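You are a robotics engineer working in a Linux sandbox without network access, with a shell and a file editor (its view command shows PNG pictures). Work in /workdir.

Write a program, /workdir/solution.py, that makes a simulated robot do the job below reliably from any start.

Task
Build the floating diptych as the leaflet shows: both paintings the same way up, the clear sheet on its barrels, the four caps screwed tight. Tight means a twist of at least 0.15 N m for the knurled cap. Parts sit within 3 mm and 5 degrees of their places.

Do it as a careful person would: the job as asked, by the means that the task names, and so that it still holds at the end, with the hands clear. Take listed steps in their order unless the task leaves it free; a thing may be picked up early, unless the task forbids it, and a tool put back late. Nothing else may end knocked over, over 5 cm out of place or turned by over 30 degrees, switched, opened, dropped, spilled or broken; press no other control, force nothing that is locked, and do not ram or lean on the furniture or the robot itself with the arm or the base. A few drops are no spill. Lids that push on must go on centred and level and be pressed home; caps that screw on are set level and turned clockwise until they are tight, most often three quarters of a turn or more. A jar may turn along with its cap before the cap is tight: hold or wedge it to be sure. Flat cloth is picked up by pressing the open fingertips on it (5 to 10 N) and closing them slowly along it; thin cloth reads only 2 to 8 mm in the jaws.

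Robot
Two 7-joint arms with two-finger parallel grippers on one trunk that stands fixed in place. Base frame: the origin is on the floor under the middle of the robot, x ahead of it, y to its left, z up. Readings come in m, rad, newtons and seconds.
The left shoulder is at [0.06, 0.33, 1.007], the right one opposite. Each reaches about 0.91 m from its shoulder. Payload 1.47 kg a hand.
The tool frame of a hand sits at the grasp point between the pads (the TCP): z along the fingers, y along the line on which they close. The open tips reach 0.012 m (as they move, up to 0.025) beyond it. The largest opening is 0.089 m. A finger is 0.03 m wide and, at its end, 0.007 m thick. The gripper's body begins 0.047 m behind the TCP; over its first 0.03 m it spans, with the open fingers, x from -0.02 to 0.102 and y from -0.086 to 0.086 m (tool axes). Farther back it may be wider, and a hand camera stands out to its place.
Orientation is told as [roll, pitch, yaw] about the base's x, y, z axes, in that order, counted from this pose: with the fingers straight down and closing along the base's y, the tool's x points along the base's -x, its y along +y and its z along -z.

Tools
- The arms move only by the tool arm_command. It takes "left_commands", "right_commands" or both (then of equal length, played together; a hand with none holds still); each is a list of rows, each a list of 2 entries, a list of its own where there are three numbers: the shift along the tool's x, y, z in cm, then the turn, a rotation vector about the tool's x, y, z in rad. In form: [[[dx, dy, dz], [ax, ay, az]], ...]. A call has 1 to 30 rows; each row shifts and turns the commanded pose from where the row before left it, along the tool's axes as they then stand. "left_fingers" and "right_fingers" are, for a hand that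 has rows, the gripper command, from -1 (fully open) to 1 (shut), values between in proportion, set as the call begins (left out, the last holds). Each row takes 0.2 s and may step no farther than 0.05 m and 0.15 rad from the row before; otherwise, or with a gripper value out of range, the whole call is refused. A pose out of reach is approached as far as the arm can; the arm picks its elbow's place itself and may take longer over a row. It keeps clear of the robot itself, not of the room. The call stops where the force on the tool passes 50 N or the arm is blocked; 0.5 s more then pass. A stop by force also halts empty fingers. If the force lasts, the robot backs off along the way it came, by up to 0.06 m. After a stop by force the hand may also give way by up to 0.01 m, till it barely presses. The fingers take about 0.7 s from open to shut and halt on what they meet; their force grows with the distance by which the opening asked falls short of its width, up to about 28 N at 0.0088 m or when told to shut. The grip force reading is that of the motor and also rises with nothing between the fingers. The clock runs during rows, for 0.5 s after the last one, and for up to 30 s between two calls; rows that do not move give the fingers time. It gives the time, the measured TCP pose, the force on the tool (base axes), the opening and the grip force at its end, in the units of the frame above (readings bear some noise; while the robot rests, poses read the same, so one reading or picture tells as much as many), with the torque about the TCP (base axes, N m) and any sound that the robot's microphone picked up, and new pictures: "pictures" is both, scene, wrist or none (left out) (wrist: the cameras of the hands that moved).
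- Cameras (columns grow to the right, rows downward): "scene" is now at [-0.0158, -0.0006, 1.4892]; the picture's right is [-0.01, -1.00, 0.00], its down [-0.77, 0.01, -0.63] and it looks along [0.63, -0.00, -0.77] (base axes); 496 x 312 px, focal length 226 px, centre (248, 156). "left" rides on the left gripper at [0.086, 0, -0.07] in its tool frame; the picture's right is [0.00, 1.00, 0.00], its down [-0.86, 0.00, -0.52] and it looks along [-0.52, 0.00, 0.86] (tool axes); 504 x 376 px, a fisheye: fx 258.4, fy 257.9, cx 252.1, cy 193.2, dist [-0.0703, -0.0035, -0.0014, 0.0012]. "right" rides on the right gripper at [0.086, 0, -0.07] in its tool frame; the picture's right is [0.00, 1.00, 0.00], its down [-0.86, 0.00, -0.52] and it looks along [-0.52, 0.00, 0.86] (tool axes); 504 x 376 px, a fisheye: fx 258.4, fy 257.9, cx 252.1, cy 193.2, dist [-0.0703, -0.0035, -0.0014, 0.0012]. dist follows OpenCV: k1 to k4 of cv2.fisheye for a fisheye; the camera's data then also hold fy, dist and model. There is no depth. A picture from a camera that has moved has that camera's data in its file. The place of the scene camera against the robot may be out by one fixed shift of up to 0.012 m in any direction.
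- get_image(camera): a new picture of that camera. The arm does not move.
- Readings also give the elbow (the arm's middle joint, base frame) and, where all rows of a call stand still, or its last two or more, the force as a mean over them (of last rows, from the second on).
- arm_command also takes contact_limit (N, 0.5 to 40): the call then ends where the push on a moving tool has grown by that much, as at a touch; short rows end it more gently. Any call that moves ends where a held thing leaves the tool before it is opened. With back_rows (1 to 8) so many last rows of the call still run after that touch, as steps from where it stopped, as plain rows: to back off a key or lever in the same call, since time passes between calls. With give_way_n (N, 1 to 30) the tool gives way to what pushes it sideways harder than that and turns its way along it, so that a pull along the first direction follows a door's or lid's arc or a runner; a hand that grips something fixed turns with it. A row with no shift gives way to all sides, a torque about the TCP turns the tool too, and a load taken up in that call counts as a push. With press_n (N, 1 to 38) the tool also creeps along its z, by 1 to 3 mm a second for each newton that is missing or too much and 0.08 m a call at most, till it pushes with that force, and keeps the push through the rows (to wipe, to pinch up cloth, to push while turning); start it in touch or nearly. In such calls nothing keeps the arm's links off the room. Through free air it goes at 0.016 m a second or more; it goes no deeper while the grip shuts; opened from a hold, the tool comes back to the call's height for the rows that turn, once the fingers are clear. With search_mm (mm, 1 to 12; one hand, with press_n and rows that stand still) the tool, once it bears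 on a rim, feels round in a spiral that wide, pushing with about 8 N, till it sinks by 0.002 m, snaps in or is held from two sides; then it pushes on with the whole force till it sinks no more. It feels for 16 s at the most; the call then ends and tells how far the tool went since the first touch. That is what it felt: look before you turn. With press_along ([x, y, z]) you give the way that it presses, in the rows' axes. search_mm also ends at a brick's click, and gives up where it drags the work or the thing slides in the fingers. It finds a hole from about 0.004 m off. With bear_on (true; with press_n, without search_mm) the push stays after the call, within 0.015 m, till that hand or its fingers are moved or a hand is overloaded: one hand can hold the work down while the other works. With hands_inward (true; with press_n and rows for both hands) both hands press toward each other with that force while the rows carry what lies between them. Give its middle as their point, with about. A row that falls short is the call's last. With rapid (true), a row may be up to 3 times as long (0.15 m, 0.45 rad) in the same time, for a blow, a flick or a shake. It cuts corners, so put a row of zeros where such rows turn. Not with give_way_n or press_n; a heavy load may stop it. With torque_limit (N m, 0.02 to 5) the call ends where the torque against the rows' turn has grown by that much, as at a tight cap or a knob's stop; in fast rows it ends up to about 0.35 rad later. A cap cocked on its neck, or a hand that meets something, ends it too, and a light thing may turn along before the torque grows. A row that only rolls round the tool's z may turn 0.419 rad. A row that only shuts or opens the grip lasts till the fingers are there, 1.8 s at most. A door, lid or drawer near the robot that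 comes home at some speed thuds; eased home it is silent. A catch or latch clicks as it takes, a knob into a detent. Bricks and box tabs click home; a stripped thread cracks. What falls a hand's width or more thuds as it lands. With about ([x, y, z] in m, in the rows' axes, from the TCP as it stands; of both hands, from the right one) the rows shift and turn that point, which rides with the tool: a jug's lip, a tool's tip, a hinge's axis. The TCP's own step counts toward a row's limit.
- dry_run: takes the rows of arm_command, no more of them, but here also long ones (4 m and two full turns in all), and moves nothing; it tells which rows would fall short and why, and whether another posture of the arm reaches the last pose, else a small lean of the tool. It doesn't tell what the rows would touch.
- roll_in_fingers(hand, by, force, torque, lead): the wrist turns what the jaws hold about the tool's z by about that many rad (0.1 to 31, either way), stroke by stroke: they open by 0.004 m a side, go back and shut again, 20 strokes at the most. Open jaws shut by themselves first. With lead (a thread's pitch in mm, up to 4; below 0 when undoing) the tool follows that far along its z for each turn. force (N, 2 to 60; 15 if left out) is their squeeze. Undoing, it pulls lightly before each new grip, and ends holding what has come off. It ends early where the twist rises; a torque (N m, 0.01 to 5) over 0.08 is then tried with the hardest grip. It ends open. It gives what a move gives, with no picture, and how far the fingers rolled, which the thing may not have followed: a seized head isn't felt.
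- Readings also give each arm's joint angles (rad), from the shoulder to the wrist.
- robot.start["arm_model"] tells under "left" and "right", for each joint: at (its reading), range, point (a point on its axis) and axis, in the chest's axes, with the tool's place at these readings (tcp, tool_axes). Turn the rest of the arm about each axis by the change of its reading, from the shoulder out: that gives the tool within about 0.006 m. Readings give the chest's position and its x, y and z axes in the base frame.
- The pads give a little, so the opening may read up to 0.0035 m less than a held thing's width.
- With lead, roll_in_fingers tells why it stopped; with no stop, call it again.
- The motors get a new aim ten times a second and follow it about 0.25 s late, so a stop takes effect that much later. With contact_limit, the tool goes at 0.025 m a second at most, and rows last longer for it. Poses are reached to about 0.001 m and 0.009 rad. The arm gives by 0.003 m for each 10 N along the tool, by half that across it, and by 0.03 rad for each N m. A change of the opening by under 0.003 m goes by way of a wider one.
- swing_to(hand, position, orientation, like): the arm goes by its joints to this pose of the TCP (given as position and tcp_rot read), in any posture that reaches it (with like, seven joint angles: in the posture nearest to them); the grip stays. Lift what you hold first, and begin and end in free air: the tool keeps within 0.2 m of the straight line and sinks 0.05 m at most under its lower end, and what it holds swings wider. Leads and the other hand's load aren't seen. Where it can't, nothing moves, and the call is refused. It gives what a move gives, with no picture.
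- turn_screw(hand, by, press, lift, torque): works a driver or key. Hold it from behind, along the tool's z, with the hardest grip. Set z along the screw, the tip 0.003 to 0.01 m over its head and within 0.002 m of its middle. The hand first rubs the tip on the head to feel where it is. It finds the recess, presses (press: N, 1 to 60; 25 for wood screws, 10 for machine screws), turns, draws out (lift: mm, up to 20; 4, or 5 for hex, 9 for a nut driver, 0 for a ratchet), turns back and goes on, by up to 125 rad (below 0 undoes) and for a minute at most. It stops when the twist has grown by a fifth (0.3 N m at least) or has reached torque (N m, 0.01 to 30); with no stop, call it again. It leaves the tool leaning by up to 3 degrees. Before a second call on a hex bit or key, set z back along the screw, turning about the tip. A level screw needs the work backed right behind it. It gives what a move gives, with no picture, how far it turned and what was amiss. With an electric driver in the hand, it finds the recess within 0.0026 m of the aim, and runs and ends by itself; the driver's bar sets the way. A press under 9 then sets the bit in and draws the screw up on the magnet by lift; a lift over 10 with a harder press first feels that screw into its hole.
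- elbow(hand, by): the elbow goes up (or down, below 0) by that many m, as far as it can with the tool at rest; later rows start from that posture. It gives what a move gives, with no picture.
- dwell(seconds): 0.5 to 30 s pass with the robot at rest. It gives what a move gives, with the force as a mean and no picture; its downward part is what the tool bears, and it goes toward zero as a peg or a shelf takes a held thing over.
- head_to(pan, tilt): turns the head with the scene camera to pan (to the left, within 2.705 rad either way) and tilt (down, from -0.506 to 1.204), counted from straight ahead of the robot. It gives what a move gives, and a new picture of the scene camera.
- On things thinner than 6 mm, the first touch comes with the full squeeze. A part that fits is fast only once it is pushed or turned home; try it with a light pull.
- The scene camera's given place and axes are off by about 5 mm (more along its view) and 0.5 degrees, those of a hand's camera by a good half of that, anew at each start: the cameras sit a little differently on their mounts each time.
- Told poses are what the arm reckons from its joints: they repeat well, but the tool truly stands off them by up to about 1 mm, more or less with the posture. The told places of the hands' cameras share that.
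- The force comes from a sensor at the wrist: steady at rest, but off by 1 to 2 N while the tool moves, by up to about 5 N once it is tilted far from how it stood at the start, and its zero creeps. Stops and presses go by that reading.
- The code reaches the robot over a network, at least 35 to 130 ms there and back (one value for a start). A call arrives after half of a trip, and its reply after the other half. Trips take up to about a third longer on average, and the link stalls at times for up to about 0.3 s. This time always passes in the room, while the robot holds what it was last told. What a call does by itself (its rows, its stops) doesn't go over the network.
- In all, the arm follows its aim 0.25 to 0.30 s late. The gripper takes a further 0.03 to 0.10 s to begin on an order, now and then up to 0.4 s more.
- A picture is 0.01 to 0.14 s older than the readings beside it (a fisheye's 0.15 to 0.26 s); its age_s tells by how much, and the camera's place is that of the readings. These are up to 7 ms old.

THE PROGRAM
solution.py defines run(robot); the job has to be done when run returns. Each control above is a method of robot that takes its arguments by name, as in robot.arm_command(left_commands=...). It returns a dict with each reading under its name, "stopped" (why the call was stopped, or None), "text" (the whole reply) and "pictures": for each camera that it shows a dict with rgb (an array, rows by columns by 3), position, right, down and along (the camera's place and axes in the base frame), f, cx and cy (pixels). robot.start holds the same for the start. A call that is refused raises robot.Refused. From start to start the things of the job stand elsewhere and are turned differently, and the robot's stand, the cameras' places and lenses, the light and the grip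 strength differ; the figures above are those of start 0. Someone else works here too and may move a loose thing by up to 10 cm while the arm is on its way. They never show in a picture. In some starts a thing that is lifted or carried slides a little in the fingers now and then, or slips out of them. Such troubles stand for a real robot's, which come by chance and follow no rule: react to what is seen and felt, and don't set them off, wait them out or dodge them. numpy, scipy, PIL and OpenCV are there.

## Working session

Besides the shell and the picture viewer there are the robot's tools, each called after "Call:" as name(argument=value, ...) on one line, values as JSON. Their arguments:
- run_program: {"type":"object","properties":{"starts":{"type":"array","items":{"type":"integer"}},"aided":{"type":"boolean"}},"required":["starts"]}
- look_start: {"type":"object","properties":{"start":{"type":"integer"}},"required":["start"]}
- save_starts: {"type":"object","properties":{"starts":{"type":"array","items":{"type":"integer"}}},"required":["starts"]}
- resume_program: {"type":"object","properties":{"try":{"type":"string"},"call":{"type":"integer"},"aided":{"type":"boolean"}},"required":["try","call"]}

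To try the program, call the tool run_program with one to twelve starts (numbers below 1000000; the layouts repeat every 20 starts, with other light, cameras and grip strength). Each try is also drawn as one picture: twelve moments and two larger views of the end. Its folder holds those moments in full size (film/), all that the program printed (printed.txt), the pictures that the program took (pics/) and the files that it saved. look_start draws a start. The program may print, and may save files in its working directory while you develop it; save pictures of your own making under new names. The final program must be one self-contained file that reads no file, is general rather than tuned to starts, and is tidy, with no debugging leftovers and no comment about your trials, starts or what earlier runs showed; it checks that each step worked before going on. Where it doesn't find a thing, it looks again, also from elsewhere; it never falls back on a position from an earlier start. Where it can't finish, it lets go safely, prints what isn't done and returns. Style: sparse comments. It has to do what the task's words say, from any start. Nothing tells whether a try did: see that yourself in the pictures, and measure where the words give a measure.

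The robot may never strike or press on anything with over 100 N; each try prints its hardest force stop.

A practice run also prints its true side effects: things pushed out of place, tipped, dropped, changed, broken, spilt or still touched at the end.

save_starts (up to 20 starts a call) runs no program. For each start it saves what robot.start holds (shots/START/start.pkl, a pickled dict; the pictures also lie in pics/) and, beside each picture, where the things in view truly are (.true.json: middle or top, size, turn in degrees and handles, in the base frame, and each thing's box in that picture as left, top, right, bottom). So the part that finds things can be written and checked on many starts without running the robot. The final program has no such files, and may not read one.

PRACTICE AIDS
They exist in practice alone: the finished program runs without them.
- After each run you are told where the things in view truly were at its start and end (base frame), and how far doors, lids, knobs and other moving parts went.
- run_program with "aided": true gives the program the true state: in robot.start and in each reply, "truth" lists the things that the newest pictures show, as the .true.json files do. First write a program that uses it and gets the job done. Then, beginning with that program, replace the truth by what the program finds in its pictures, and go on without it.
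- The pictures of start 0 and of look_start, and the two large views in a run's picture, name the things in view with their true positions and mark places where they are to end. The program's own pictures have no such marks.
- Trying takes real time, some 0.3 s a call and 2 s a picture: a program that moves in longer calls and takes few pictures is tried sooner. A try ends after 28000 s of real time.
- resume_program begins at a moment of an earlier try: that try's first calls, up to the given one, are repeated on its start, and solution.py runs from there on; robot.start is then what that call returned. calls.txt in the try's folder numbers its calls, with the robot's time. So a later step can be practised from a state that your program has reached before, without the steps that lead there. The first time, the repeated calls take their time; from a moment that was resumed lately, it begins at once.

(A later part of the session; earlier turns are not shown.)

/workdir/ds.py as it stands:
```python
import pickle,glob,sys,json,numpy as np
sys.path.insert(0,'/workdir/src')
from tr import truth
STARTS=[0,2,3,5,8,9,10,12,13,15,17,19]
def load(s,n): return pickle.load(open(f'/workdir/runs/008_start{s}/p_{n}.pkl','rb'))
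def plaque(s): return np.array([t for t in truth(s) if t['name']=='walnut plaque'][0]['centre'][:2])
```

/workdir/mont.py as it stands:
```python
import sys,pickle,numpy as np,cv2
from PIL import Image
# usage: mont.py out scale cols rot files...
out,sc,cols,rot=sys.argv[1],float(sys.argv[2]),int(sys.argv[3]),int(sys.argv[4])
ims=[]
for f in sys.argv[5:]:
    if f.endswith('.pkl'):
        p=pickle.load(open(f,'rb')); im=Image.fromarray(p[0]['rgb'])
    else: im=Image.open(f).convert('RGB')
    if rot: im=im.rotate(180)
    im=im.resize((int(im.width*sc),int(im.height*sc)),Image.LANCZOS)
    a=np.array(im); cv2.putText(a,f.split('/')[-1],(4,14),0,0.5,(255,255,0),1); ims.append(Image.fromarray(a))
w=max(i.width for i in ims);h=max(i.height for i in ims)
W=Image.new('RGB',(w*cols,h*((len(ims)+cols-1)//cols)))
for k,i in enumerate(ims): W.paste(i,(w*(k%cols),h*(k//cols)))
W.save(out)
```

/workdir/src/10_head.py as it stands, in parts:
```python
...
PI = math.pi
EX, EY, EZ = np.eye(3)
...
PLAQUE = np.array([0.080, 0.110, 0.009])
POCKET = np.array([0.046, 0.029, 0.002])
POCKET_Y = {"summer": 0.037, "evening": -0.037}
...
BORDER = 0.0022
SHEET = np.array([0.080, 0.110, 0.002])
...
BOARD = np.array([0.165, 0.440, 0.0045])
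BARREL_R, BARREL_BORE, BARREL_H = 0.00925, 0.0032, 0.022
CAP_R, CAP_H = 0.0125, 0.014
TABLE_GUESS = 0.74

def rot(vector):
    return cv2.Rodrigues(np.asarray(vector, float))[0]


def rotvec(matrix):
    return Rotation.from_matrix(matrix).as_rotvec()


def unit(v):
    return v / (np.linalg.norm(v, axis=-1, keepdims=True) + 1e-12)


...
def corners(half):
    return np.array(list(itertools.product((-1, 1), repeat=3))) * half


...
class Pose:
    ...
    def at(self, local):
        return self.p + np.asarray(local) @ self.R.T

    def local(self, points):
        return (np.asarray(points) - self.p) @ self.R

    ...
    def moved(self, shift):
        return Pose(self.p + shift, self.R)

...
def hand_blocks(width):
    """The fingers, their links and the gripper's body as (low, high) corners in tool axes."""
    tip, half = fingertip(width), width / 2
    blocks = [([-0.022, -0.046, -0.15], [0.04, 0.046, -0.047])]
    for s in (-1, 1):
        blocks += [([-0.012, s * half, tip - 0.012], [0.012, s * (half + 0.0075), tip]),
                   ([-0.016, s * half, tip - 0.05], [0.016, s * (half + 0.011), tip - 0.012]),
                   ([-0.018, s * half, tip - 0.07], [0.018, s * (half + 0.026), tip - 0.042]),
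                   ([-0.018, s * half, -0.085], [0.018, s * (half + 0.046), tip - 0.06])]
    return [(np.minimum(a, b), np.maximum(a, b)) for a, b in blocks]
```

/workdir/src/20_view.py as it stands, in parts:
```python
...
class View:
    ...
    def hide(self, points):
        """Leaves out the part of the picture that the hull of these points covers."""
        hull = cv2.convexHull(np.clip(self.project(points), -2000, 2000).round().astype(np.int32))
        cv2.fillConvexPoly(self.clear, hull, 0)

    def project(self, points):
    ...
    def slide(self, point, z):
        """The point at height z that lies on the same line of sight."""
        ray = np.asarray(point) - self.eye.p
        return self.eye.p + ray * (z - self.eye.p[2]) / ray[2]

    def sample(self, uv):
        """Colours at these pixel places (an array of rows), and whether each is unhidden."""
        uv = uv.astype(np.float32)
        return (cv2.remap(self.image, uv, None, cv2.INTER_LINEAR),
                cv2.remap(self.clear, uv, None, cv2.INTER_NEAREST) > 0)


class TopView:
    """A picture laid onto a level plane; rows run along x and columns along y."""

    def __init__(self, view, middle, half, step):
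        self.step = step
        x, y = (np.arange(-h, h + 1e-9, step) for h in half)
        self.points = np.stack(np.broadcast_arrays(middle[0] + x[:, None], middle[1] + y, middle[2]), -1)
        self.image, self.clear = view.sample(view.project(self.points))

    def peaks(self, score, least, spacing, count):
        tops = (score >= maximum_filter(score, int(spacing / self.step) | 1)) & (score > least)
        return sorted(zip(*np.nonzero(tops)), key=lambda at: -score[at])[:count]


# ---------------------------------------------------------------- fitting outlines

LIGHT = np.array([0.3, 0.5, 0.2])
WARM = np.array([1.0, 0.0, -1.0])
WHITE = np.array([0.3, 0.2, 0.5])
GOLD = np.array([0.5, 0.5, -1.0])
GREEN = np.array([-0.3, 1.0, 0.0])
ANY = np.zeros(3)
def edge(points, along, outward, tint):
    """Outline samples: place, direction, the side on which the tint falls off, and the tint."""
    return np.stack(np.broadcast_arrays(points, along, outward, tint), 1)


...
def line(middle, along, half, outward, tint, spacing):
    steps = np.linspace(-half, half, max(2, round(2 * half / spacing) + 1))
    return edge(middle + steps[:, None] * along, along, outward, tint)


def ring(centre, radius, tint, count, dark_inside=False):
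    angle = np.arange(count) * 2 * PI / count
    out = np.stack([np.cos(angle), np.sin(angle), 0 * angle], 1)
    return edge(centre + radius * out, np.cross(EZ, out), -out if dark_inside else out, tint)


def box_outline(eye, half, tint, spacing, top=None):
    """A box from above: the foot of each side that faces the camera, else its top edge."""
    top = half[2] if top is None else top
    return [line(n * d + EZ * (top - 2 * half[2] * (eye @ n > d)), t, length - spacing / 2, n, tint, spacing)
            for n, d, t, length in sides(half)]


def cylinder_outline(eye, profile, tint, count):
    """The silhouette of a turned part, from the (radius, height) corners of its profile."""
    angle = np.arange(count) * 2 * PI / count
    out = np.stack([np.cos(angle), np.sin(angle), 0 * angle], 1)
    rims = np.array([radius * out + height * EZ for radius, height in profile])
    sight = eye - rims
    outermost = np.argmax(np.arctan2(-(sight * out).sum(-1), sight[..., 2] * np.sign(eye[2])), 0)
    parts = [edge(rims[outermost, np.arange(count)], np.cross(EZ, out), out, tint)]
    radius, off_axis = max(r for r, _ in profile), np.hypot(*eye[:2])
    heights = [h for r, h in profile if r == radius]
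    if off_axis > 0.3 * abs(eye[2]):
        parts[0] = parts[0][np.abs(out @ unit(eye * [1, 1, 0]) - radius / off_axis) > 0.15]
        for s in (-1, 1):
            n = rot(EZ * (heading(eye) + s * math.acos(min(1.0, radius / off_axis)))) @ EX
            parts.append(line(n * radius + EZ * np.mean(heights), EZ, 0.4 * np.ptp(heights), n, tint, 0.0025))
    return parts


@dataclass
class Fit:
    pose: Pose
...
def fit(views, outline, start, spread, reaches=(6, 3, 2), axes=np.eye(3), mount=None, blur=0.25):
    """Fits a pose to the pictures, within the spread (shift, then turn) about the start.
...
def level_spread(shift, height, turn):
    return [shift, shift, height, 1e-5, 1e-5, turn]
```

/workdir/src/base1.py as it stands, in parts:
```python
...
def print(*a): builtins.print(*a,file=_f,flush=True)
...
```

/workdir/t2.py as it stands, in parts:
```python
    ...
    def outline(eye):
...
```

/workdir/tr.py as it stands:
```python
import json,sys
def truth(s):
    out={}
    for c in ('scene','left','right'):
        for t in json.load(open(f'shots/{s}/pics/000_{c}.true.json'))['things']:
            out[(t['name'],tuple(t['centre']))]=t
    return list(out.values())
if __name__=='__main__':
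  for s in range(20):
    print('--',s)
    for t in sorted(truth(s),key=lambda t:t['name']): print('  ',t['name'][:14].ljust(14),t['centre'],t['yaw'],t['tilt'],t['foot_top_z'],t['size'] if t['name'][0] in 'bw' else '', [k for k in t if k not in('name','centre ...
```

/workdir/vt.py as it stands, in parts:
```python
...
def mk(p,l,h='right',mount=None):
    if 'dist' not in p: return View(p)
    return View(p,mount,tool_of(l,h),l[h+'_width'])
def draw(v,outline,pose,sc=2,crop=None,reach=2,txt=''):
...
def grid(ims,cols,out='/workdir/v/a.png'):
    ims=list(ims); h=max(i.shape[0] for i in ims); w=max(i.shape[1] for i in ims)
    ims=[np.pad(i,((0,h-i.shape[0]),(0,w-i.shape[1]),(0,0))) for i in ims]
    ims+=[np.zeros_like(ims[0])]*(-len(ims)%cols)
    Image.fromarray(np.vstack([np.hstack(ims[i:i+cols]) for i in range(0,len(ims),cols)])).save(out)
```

View /workdir/v/a.png

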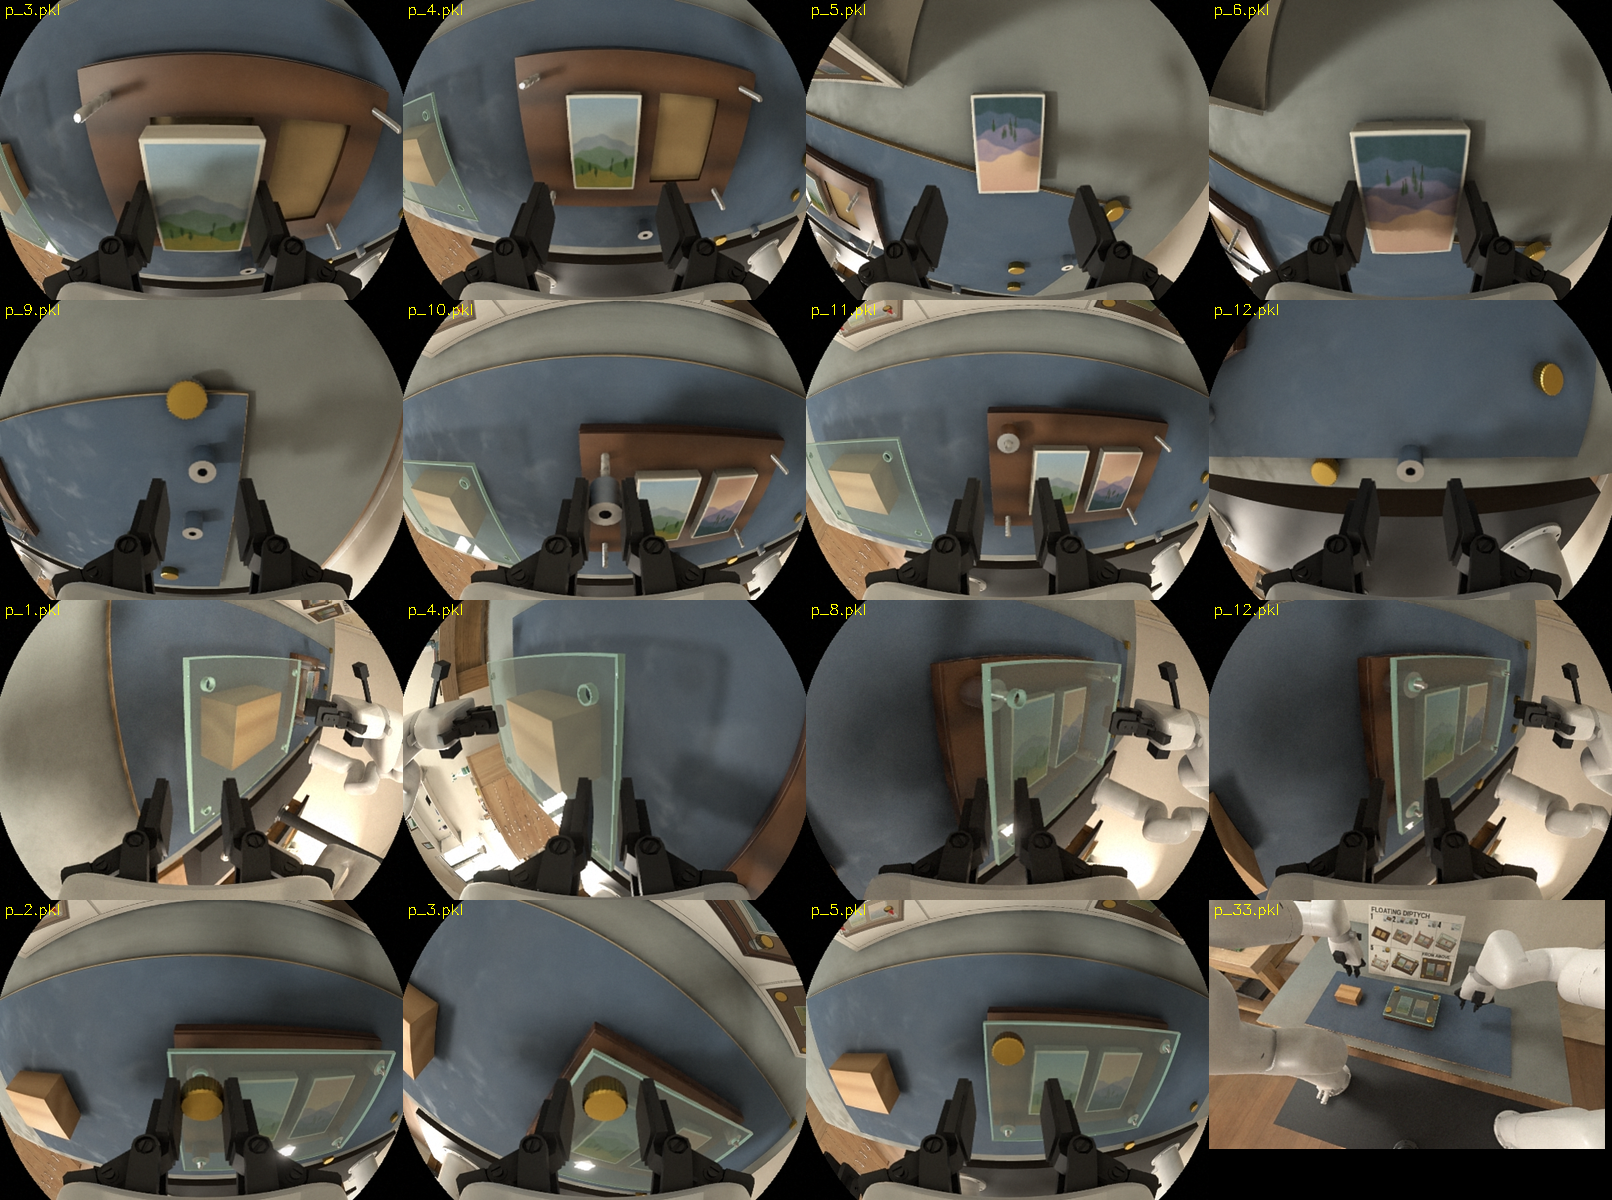

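```bash
cd /workdir && python - <<'EOF'
import re
s=open('src/20_view.py').read()
a=s.index('class TopView'); b=s.index('# ---------------------------------------------------------------- fitting outlines')
s=s[:a]+s[b:]
s+='''

def search(view, outline, middle, half, step, yaws=(0.0,), count=1, least=0.2):
    """Slides an outline over the picture laid flat; gives the best (score, pose) pairs."""
    shapes = []
    for yaw in yaws:
        pose = Pose.flat(middle, yaw)
        samples = np.concatenate(outline(pose.local(view.eye.p)))
        points = pose.at(samples[:, 0])
        flat = view.slide(points, middle[2])
        along, outward = (view.slide(points + 1e-4 * samples[:, k] @ pose.R.T, middle[2]) - flat for k in (1, 2))
        normal = np.cross(along, EZ)
        normal *= np.sign((normal * outward).sum(1))[:, None]
        sector = np.round(np.arctan2(normal[:, 1], normal[:, 0]) * 8 / PI).astype(int) % 16
        shapes.append((np.round((flat - middle)[:, :2] / step).astype(int), sector, samples[:, 3]))
    margin = np.max([np.abs(offsets).max(0) for offsets, _, _ in shapes], 0)
    inner = np.round(np.broadcast_to(half, 2) / step).astype(int)
    colours, clear = view.laid_flat(middle, inner + margin, step)
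    slopes = np.stack(np.gradient(colours, axis=(0, 1)), 2) / (colours.mean(-1) + 25)[..., None, None]
    slopes *= clear[..., None, None]
    responses, size = {}, 2 * inner + 1
    best, best_yaw = np.full(size, -1.0, np.float32), np.zeros(size)
    for yaw, shape in zip(yaws, shapes):
        total, seen = np.zeros((2, *size), np.float32)
        for offset, sector, tint in zip(*shape):
            key = sector, tuple(tint)
            if key not in responses:
                fall = -(slopes[:, :, 0] * math.cos(sector * PI / 8) + slopes[:, :, 1] * math.sin(sector * PI / 8))
                fall = fall @ tint if tint.any() else np.linalg.norm(fall, axis=-1) * 0.6
                responses[key] = np.tanh(fall / 0.05).astype(np.float32)
            window = tuple(slice(a, a + n) for a, n in zip(offset + margin, size))
            total += responses[key][window]
            seen += clear[window]
        score = total / np.maximum(seen, 0.7 * len(shape[0]))
        best_yaw[score > best] = yaw
        best = np.maximum(best, score)
    tops = np.argwhere((best >= maximum_filter(best, int(margin.min()) | 1)) & (best > least))
    tops = sorted(map(tuple, tops), key=lambda at: -best[at])[:count]
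    return [(float(best[at]), Pose.flat(middle + np.r_[(at - inner) * step, 0], best_yaw[at])) for at in tops]
'''
s=s.replace('''        ray = np.asarray(point) - self.eye.p
        return self.eye.p + ray * (z - self.eye.p[2]) / ray[2]
''','''        ray = np.asarray(point) - self.eye.p
        return self.eye.p + ray * (z - self.eye.p[2]) / ray[..., 2:]
''')
s=s.replace('''                cv2.remap(self.clear, uv, None, cv2.INTER_NEAREST) > 0)
''','''                cv2.remap(self.clear, uv, None, cv2.INTER_NEAREST) > 0)

    def laid_flat(self, middle, half_count, step):
        """The picture on the level plane through middle; rows run along x and columns along y."""
        x, y = (np.arange(-n, n + 1) * step for n in half_count)
        uv = self.project(middle + np.stack(np.broadcast_arrays(x[:, None], y, 0.0), -1))
        colours, clear = self.sample(cv2.resize(uv, None, fx=2, fy=2))
        clear = cv2.erode(clear.astype(np.float32), np.ones((5, 5)))[::2, ::2]
        return cv2.resize(colours, uv.shape[1::-1], interpolation=cv2.INTER_AREA), clear
''')
open('src/20_view.py','w').write(s)
h=open('src/10_head.py').read()
h=h.replace('''([-0.012, s * half, tip - 0.012], [0.012, s * (half + 0.0075), tip]),''','''([-0.015, s * half, tip - 0.012], [0.015, s * (half + 0.0075), tip]),''')
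h=h.replace('TABLE_GUESS = 0.74','LEAFLET_HALF_WIDTH, LEAFLET_HEIGHT, LEAFLET_DEPTH, LEAFLET_LEAN = 0.21, 0.265, 0.195, 0.35\nTABLE_GUESS = 0.74')
open('src/10_head.py','w').write(h)
EOF
cat > src/30_shapes.py <<'EOF'


# ---------------------------------------------------------------- the things' outlines

def plaque_outline(eye):
    """The plaque's origin is the middle of its top face."""
    return box_outline(eye, PLAQUE, WARM, 0.005, top=0.0)


def empty_plaque_outline(eye):
    return plaque_outline(eye) + [line(EY * y + n * d, t, length - 0.004, n, LIGHT, 0.008)
                                  for y in POCKET_Y.values() for n, d, t, length in sides(POCKET)]


def board_outline(eye):
    return [line(n * d, t, length - 0.01, n, -WARM, 0.012) for n, d, t, length in sides(BOARD)]


def leaflet_outline(eye, share=1.0):
    """The leaflet's origin is the middle of its foot; it leans back along x."""
    up = np.array([math.sin(LEAFLET_LEAN), 0, math.cos(LEAFLET_LEAN)])
    half = share * LEAFLET_HEIGHT / up[2] / 2
    return [line(0.001 * EZ, EY, LEAFLET_HALF_WIDTH, -up, LIGHT, 0.012),
            *(line(s * LEAFLET_HALF_WIDTH * EY + half * up, up, half, s * EY, LIGHT, 0.008) for s in (-1, 1))]


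def sheet_outline(eye):
    return box_outline(eye, SHEET, GREEN, 0.005)


def painting_outline(eye):
    top = EZ * PAINTING[2]
    return [line(top + n * (d - inset), t, length - 0.004, way * n, LIGHT, 0.004)
            for n, d, t, length in sides(PAINTING) for inset, way in ((0, 1), (BORDER, -1))]


def barrel_outline(eye):
    top = EZ * BARREL_H / 2
    return [ring(top, BARREL_R, LIGHT, 24), ring(top, BARREL_BORE, LIGHT, 16, dark_inside=True)]


def lying_barrel_outline(eye):
    """A barrel on its side, with its axis along x."""
    turn = rot(EY * PI / 2 * (1 if eye[0] > 0 else -1))
    parts = turned_outline(eye @ turn, [(BARREL_R, -BARREL_H / 2), (BARREL_R, BARREL_H / 2)], LIGHT, 24)
    return [np.concatenate([part[:, :3] @ turn.T, part[:, 3:]], 1) for part in parts]


def cap_outline(eye):
    half = CAP_H / 2
    profile = [(CAP_R - 0.001, -half), (CAP_R, 0.001 - half), (CAP_R, half - 0.001), (CAP_R - 0.001, half)]
    return turned_outline(eye, profile, GOLD, 40)
EOF
python - <<'EOF'
s=open('/workdir/src/20_view.py').read()
a=s.index('def cylinder_outline'); b=s.index('@dataclass\nclass Fit')
s=s[:a]+'''def turned_outline(eye, profile, tint, count):
    """The silhouette of a round part, from the (radius, height) corners of its profile."""
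    sight = unit(eye)
    u = unit(np.cross(sight, EZ + [1e-3, 2e-3, 0]))
    angle = np.arange(72) * PI / 36
    out = np.stack([np.cos(angle), np.sin(angle), 0 * angle], 1)
    rims = np.concatenate([radius * out + height * EZ for radius, height in profile])
    flat = (rims - eye) @ np.stack([u, np.cross(sight, u)], 1) / ((eye - rims) @ sight)[:, None]
    order = cv2.convexHull((flat * 1e3).astype(np.float32), returnPoints=False).ravel()
    order = np.r_[order, order[0]]
    run = np.r_[0, np.cumsum(np.linalg.norm(np.diff(flat[order], axis=0), axis=1))]
    points = np.stack([np.interp(np.arange(count) * run[-1] / count, run, c) for c in rims[order].T], 1)
    along = np.roll(points, -1, 0) - np.roll(points, 1, 0)
    return [edge(points, unit(along), unit(points), tint)]


'''+s[b:]
open('/workdir/src/20_view.py','w').write(s)
EOF
cat > t5.py <<'EOF'
from vt import *
import time
M=pickle.load(open('mounts.pkl','rb'))
ims=[]
def T(s,n): return [t for t in truth(s) if n in t['name']]
for s in STARTS:
    t0=time.time()
    v=mk(*load(s,'head'))
    r=search(v,empty_plaque_outline,np.array([0.55,0,0.767]),(0.3,0.45),0.004,np.arange(-3,4)*0.08,2)
    P=r[0][1]; P=fit([v],empty_plaque_outline,P,level_spread(0.01,1e-5,0.1),(3,2)).pose; e=np.r_[plaque(s),0.767]-P.p
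    rb=search(v,board_outline,P.p-EZ*0.018,0.12,0.005,P.yaw+np.arange(-2,3)*0.02,2)
    rs=search(v,sheet_outline,P.p+EZ*0.029,(0.15,0.45),0.004,np.arange(-3,4)*0.08,2,0.05)
    rl=search(v,lambda e:leaflet_outline(e,0.3),P.p+[0.2,0,-0.027],(0.15,0.25),0.005,np.arange(-6,7)*0.05,2,0.1)
    L=T(s,'leaflet')[0]; ly=math.radians(L['yaw']+90); Lf=np.array(L['centre'])-0.097*rot(EZ*ly)@EX
    sv=[mk(*load(s,f'sv{k}'),'right',M[s,'right']) for k in range(3)]
    fl=fit([v],leaflet_outline,rl[0][1],[0.01,0.01,1e-5,1e-5,0.1,0.05],(4,3,2))
    fw=fit(sv,leaflet_outline,fl.pose.moved(e),[0.01,0.01,1e-5,1e-5,0.1,0.05],(8,4,2))
    fb=fit(sv,board_outline,rb[0][1].moved(e),level_spread(0.02,1e-5,0.03),(12,6,3,2))
    print(s,'P',[round(x[0],2) for x in r],e[:2]*1000,'B',[round(x[0],2) for x in rb],(fb.pose.p[:2]-plaque(s))*1000,round(fb.pose.yaw*1e3),'%.2f'%fb.share,'S',[round(x[0],2) for x in rs],(rs[0][1].p+e-T(s,'clear')[0]['centre'])[:2]*1000,
      'L',[round(x[0],2) for x in rl],(fl.pose.p+e-Lf)[:2]*1000,rotvec(rot(-EZ*ly)@fl.pose.R)[1:],(fw.pose.p-Lf)[:2]*1000,rotvec(rot(-EZ*ly)@fw.pose.R)[1:],'%.2f %.1fs'%(fw.share,time.time()-t0))
    if s in(0,10): ims+=[draw(v,leaflet_outline,fl.pose,1)]+[draw(x,leaflet_outline,fw.pose,1) for x in sv[1:]]
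grid(ims,3)
EOF
python t5.py
```

```text
Traceback (most recent call last):
  File "/workdir/t5.py", line 14, in <module>
    L=T(s,'leaflet')[0]; ly=math.radians(L['yaw']+90); Lf=np.array(L['centre'])-0.097*rot(EZ*ly)@EX
      ~~~~~~~~~~~~~~^^^
IndexError: list index out of range
```

View /workdir/v/a.png

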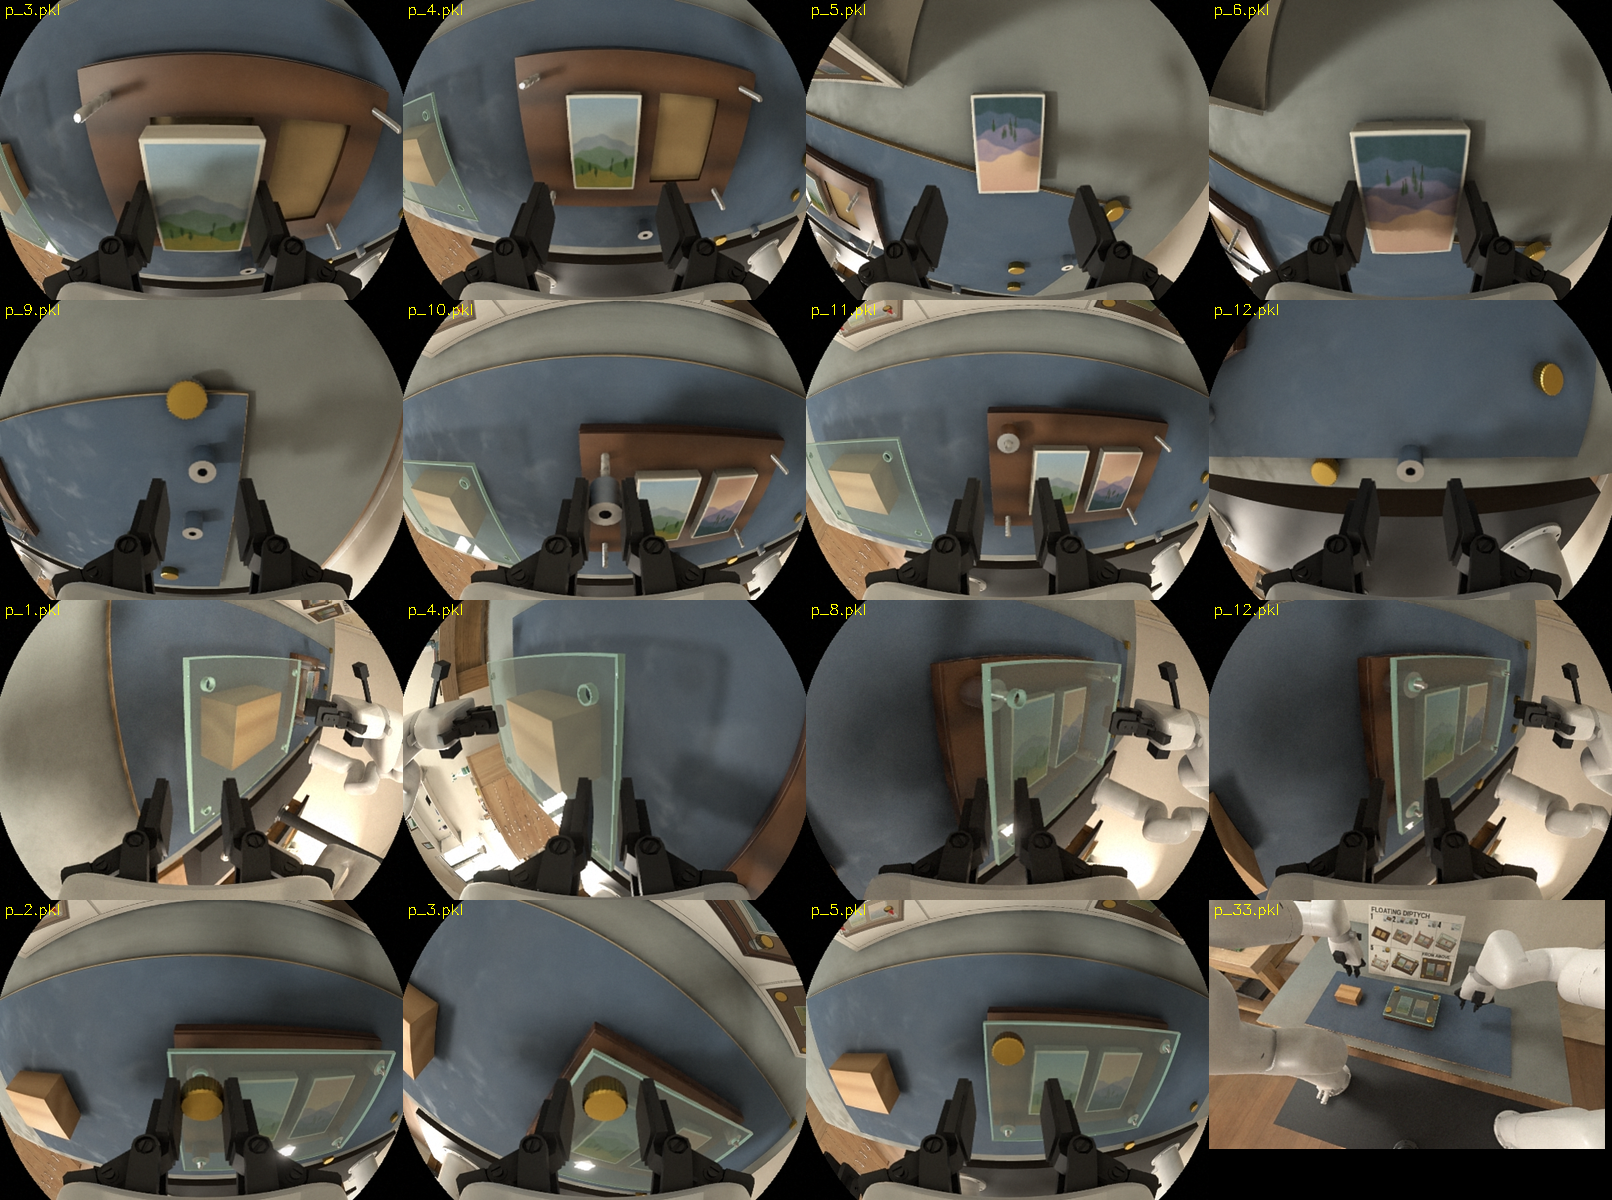

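```bash
cd /workdir && python -c "
from tr import truth
print([(t['name'],t['yaw'],t['size']) for t in truth(0) if 'barrel' not in t['name'] and 'cap' not in t['name']])"; N=$(python -c "
from tr import truth
print([t['name'] for t in truth(0) if t['size'] and max(t['size'])>0.4 and max(t['size'])<0.5][0])"); sed -i "s/T(s,'leaflet')/T(s,'$N')/" t5.py; python t5.py
```

```text
[('summer painting', -51.0, [0.056, 0.09, 0.015]), ('evening painting', -90.0, [0.056, 0.09, 0.015]), ('clear cover sheet', -90.0, [0.22, 0.16, 0.004]), ('blue work board', -90.0, [0.88, 0.33, 0.054]), ('walnut plaque', -90.0, [0.22, 0.16, 0.051])]
0 P [0.98, 0.49] [-5.77 -2.51] B [0.78] [-29.79   0.63] -2 0.89 S [0.6, 0.53] [-2.  0.] L [0.96, 0.7] [410.36 -72.72] [ 0.17 -0.8 ] [407.75 -75.53] [ 0.18 -0.78] 0.86 0.2s
2 P [0.98, 0.39] [-7.73 -2.05] B [0.84] [-27.38   1.03] -8 0.69 S [0.34, 0.31] [ -58. -260.] L [0.9, 0.7] [317.95 374.66] [ 0.09 -1.41] [313.31 373.99] [ 0.11 -1.41] 0.80 0.2s
3 P [0.96, 0.38] [ 4.53 -5.09] B [0.84] [-27.43   1.43] -5 0.53 S [0.43, 0.42] [ 150. -268.] L [0.93, 0.64] [180.76 278.68] [0.08 2.21] [180.51 276.63] [0.09 2.22] 0.87 0.2s
5 P [0.97, 0.43] [3.32 2.77] B [0.83] [-31.66   0.29] 4 0.74 S [0.39, 0.38] [  30. -264.] L [0.97, 0.61] [375.09 277.71] [ 0.13 -1.38] [368.09 277.33] [ 0.12 -1.38] 0.65 0.2s
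8 P [0.99, 0.35] [-1.8   2.73] B [0.78] [-31.24   1.39] 3 0.84 S [0.41, 0.39] [ 150. -296.] L [0.88, 0.7] [168.13 340.46] [ 0.05 -2.39] [156.47 340.16] [ 0.07 -2.39] 0.73 0.2s
9 P [0.98, 0.43] [-5.29 -1.74] B [0.82] [-31.68   1.83] 0 0.88 S [0.34, 0.34] [ -54. -252.] L [0.92, 0.64] [418.16   8.33] [ 0.14 -0.13] [411.     9.18] [ 0.16 -0.13] 0.87 0.2s
10 P [0.96, 0.44] [-3.69 -1.46] B [0.88] [-25.89   0.28] -8 0.81 S [0.39, 0.35] [-130. -280.] L [0.86, 0.69] [225.96 284.49] [ 0.07 -1.68] [222.79 280.17] [ 0.06 -1.72] 0.76 0.2s
12 P [0.99, 0.41] [-8.3   6.39] B [0.85] [-25.63  -0.52] -8 0.53 S [0.57, 0.47] [-2.  0.] L [0.92, 0.7] [239.03  85.29] [0.02 2.81] [234.59  83.02] [0.02 2.8 ] 0.87 0.2s
13 P [0.99, 0.38] [-10.18  -0.48] B [0.75] [-32.1    0.41] 5 0.77 S [0.6, 0.42] [10.  4.] L [0.76, 0.71] [103.29 317.32] [0.05 0.19] [ 88.82 318.38] [0.14 0.19] 0.72 0.2s
15 P [0.93, 0.41] [ 4.64 -9.06] B [0.72] [-30.7   0.5] 2 0.72 S [0.47, 0.41] [ 2. -4.] L [0.95, 0.66] [314.68 335.45] [ 0.14 -2.02] [309.91 332.05] [ 0.14 -2.  ] 0.82 0.2s
17 P [0.99, 0.39] [-8.76  2.71] B [0.8] [-30.59  -0.03] 2 0.76 S [0.4, 0.38] [-2.  4.] L [0.86, 0.64] [379.77 181.24] [0.06 1.84] [372.97 179.88] [0.08 1.82] 0.67 0.2s
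19 P [0.98, 0.46] [-4.09 -4.16] B [0.8] [-27.76   0.55] -7 0.73 S [0.53, 0.41] [2. 4.] L [0.99, 0.64] [264.68  81.75] [0.05 2.8 ] [264.94  78.7 ] [0.04 2.79] 0.74 0.2sTraceback (most recent call last):
  File "<string>", line 3, in <module>
    print([t['name'] for t in truth(0) if t['size'] and max(t['size'])>0.4 and max(t['size'])<0.5][0])
          ~~~~~~~~~~~~~~~~~~~~~~~~~~~~~~~~~~~~~~~~~~~~~~~~~~~~~~~~~~~~~~~~~~~~~~~~~~~~~~~~~~~~~~~~^^^
IndexError: list index out of range
```

```bash
cd /workdir && python -c "
from ds import *
print([(t['name'],t['centre'],t['yaw'],t['size']) for t in load(0,'head')[1]['truth'] if 'barrel' not in t['name'] and 'cap' not in t['name']])
import json;print(json.load(open('shots/0/pics/000_scene.true.json')).keys())"; grep -il leaflet -r runs/00[1-8]* shots/0 start0 2>/dev/null | head; python mont.py v/b.png 1.0 3 0 runs/008_start{0,3,9}/p_sh0.pkl runs/008_start{2,10}/p_sh1.pkl runs/006_start7/p_8.pkl; python -c "
from PIL import Image
a=Image.open('v/a.png');b=Image.open('v/b.png');W=Image.new('RGB',(1512,a.height+b.height));W.paste(a,(0,0));W.paste(b,(0,a.height));W.save('v/a.png')"
```

```text
[('summer painting', [0.487, 0.153, 0.756], -51.0, [0.056, 0.09, 0.015]), ('evening painting', [0.675, -0.17, 0.756], -90.0, [0.056, 0.09, 0.015]), ('clear cover sheet', [0.625, 0.32, 0.796], -90.0, [0.22, 0.16, 0.004])]
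dict_keys(['time_s', 'things'])
runs/003_start7/p_l6.pkl
runs/003_start7/p_l5.pkl
runs/003_start7/p_l3.pkl
runs/003_start7/p_l1.pkl
runs/003_start7/p_s0.pkl
runs/003_start7/printed.txt
runs/003_start7/p_l0.pkl
runs/003_start7/p_l2.pkl
runs/003_start7/p_l4.pkl
runs/005_start7/p_15.pkl
```

View /workdir/v/a.png

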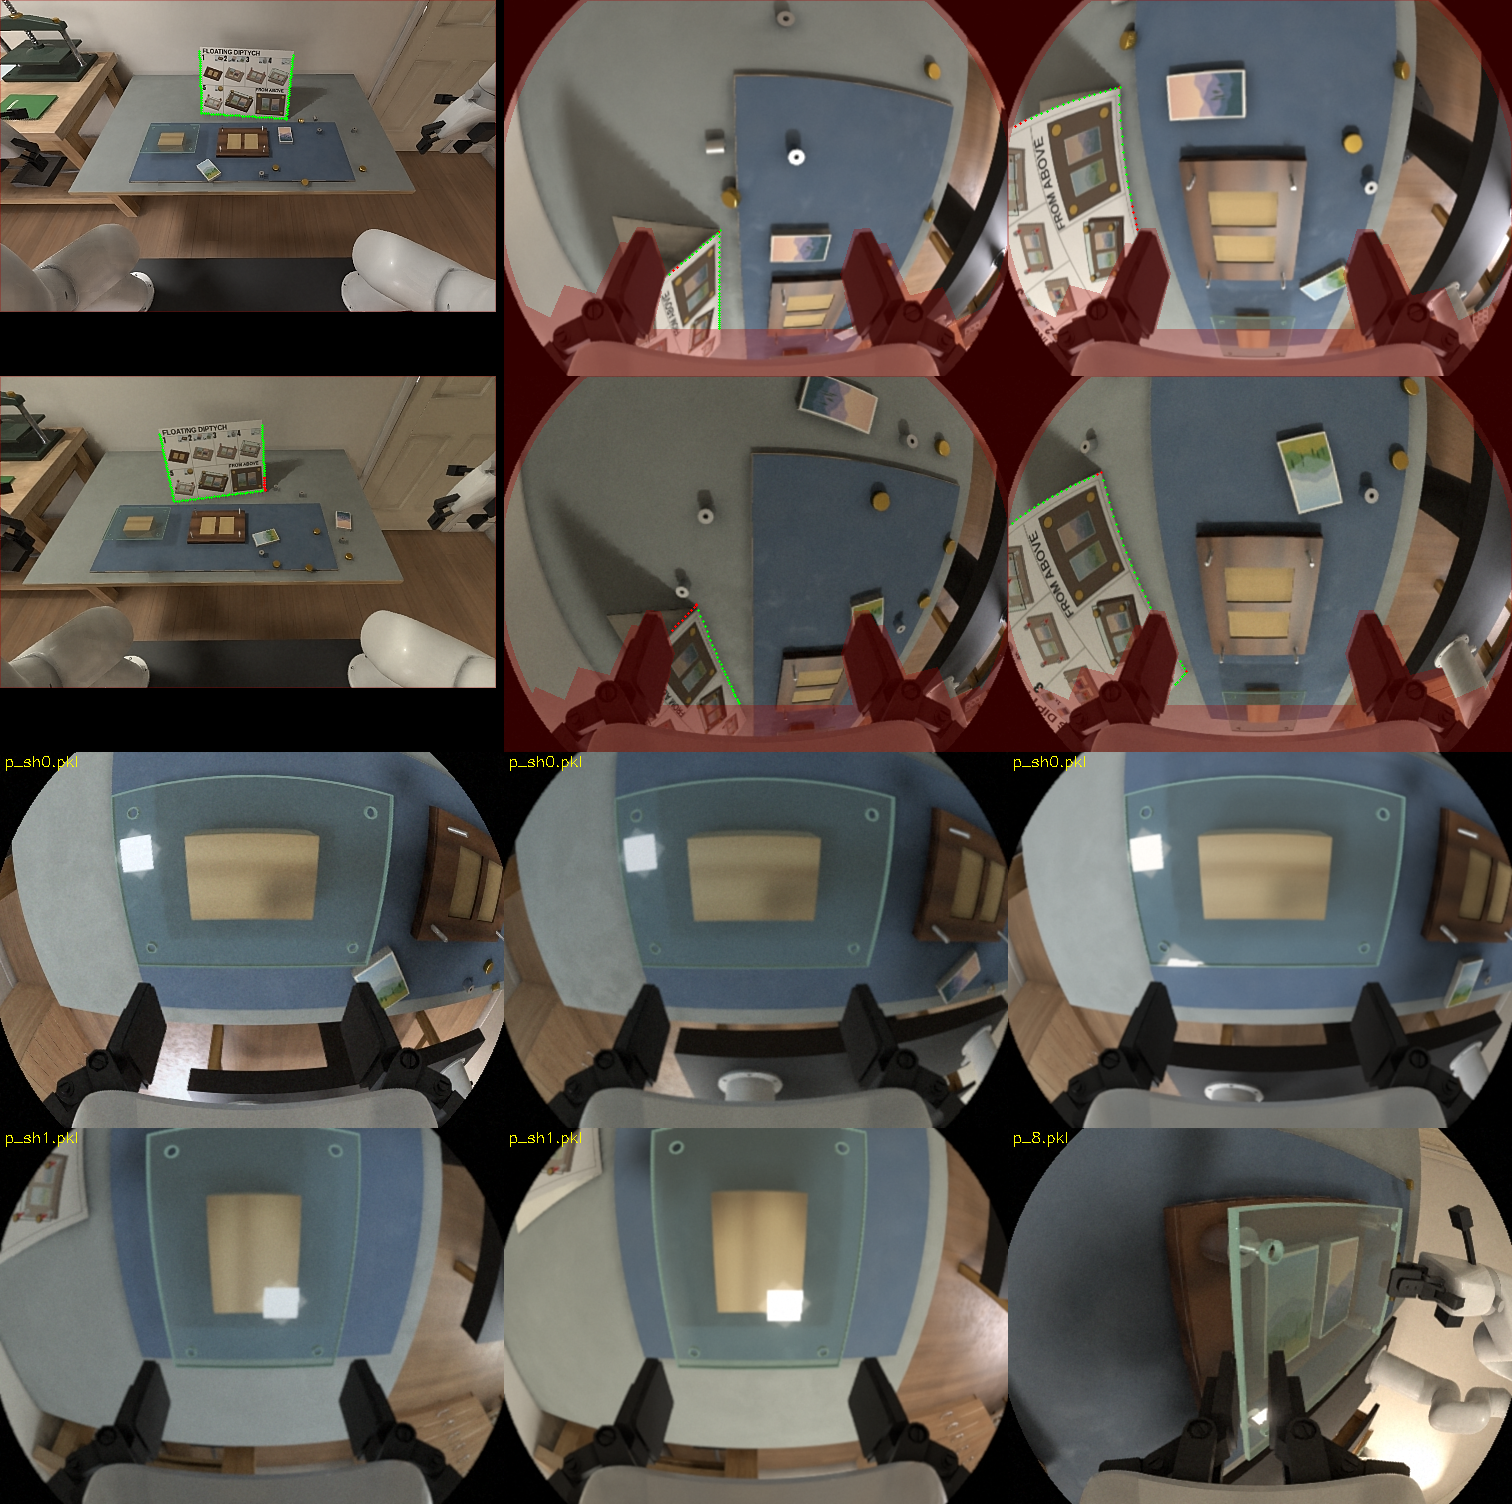

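```bash
cd /workdir && python - <<'EOF'
s=open('src/20_view.py').read()
s=s.replace('GREEN = np.array([-0.3, 1.0, 0.0])','GREEN = np.array([-0.6, 1.4, -0.6])').replace('WHITE = np.array([0.3, 0.2, 0.5])\n','')
open('src/20_view.py','w').write(s)
EOF
cat > t5.py <<'EOF'
from vt import *
import time
M=pickle.load(open('mounts.pkl','rb'))
ims=[]
def T(s,n): return [t for t in truth(s) if n in t['name']]
for s in STARTS:
    v=mk(*load(s,'head'))
    r=search(v,empty_plaque_outline,np.array([0.55,0,0.767]),(0.3,0.45),0.004,np.arange(-3,4)*0.08,2)
    P=r[0][1]; P=fit([v],empty_plaque_outline,P,level_spread(0.01,1e-5,0.1),(3,2)).pose; e=np.r_[plaque(s),0.767]-P.p
    v.hide(P.at(corners(PLAQUE+0.01)))
    rs=search(v,sheet_outline,P.p+EZ*0.029,(0.15,0.45),0.004,np.arange(-3,4)*0.08,2,0.05)
    rl=search(v,lambda e:leaflet_outline(e,0.3),P.p+[0.2,0,-0.027],(0.15,0.25),0.005,np.arange(-6,7)*0.05,2,0.1)
    sv=[mk(*load(s,f'sv{k}'),'right',M[s,'right']) for k in range(3)]
    fl=fit([v],leaflet_outline,rl[0][1],[0.01,0.01,1e-5,1e-5,0.1,0.05],(4,3,2))
    fw=fit(sv,leaflet_outline,fl.pose.moved(e),[0.01,0.01,1e-5,1e-5,0.1,0.05],(8,4,2))
    S=np.array(T(s,'clear')[0]['centre'])
    sh=[mk(*load(s,f'sh{k}'),'left',M[s,'left']) for k in range(2)]
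    r2=search(sh[0],sheet_outline,S,0.1,0.002,np.arange(-6,7)*0.04,2,0.05)
    fs=[fit([x],sheet_outline,r2[0][1],level_spread(0.005,1e-5,0.05),(5,3,2)) for x in sh]
    f2=fit(sh,sheet_outline,r2[0][1],level_spread(0.005,0.005,0.05),(5,3,2))
    print(s,'S',[round(x[0],2) for x in rs],(rs[0][1].p+e-S)[:2]*1000,[round(x[0],2) for x in r2],*[(f.pose.p-S)*1000 for f in fs+[f2]],'%.2f %.3f'%(f2.share,f2.pose.yaw),
      'L',(fl.pose.p+e-fw.pose.p)[:2]*1000,'%.3f %.3f  lean %.2f %.2f'%(fl.pose.yaw,fw.pose.yaw,-fl.pose.R[2,0],-fw.pose.R[2,0]))
    if s in(3,10): ims+=[draw(x,sheet_outline,f.pose,2)[:560,160:860] for x,f in zip(sh,fs)]
grid(ims,2)
EOF
python t5.py
```

```text
0 S [0.54, 0.41] [-2.  0.] [0.57, 0.38] [-0.1  -0.08  0.  ] [-0.93  0.2   0.  ] [-0.7   0.08 -0.82] 0.90 -0.019 L [2.61 2.81] -0.119 -0.105  lean 0.17 0.18
2 S [0.27, 0.25] [10.  0.] [0.65, 0.33] [1.31 0.48 0.  ] [1.05 0.19 0.  ] [1.21 0.63 0.42] 0.93 0.007 L [4.64 0.67] 0.077 0.076  lean 0.12 0.14
3 S [0.31, 0.25] [-2.  0.] [0.74, 0.44] [-0.29 -0.21  0.  ] [-0.64 -0.54  0.  ] [-0.49 -0.29 -0.2 ] 0.99 0.000 L [0.25 2.05] -0.068 -0.065  lean 0.16 0.18
5 S [0.42, 0.27] [2. 0.] [0.7, 0.43] [1.05 0.2  0.  ] [ 0.89 -6.96  0.  ] [ 0.89  0.17 -0.39] 0.88 0.009 L [7.   0.38] -0.023 -0.018  lean 0.15 0.14
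8 S [0.38, 0.25] [-6.  0.] [0.62, 0.47] [ 0.34 -0.34  0.  ] [-0.14 -0.48  0.  ] [ 0.01 -0.39 -0.61] 1.00 0.002 L [11.64  0.3 ] 0.001 -0.002  lean 0.12 0.15
9 S [0.31, 0.28] [ 2. -4.] [0.54, 0.35] [-0.38 -0.34  0.  ] [-0.79 -6.04  0.  ] [-0.6  -0.06  0.22] 0.90 -0.001 L [ 7.16 -0.85] -0.012 -0.005  lean 0.14 0.16
10 S [0.32, 0.29] [-6.  0.] [0.6, 0.34] [1.11 0.41 0.  ] [ 0.4  -6.57  0.  ] [ 0.63  0.19 -1.01] 0.75 -0.000 L [3.17 4.32] 0.203 0.164  lean 0.11 0.10
12 S [0.59, 0.44] [-2.  0.] [0.69, 0.37] [-0.25 -0.16  0.  ] [-0.6  -0.73  0.  ] [-0.48 -0.2  -0.24] 0.96 -0.002 L [4.44 2.27] -0.082 -0.089  lean 0.13 0.16
13 S [0.39, 0.26] [10.  4.] [0.79, 0.38] [1.14 0.68 0.  ] [0.56 0.29 0.  ] [ 0.7   0.68 -1.07] 1.00 -0.002 L [-4.31  1.27] 0.003 0.021  lean 0.10 0.14
15 S [0.52, 0.38] [ 2. -0.] [0.6, 0.41] [ 0.83 -0.81  0.  ] [ 0.03 -1.03  0.  ] [ 0.22 -1.09 -1.39] 0.82 -0.003 L [4.77 3.4 ] -0.162 -0.143  lean 0.17 0.18
17 S [0.4, 0.27] [-2.  4.] [0.67, 0.37] [0.7  0.36 0.  ] [-0.06 -0.91  0.  ] [ 0.1   0.13 -1.58] 0.85 -0.004 L [6.8  1.36] 0.184 0.165  lean 0.07 0.09
19 S [0.44, 0.33] [2. 4.] [0.61, 0.33] [-0.25 -0.63  0.  ] [-0.41 -0.15  0.  ] [-0.27 -0.5   0.67] 0.90 -0.002 L [-0.27  3.06] 0.068 0.055  lean 0.15 0.11
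```

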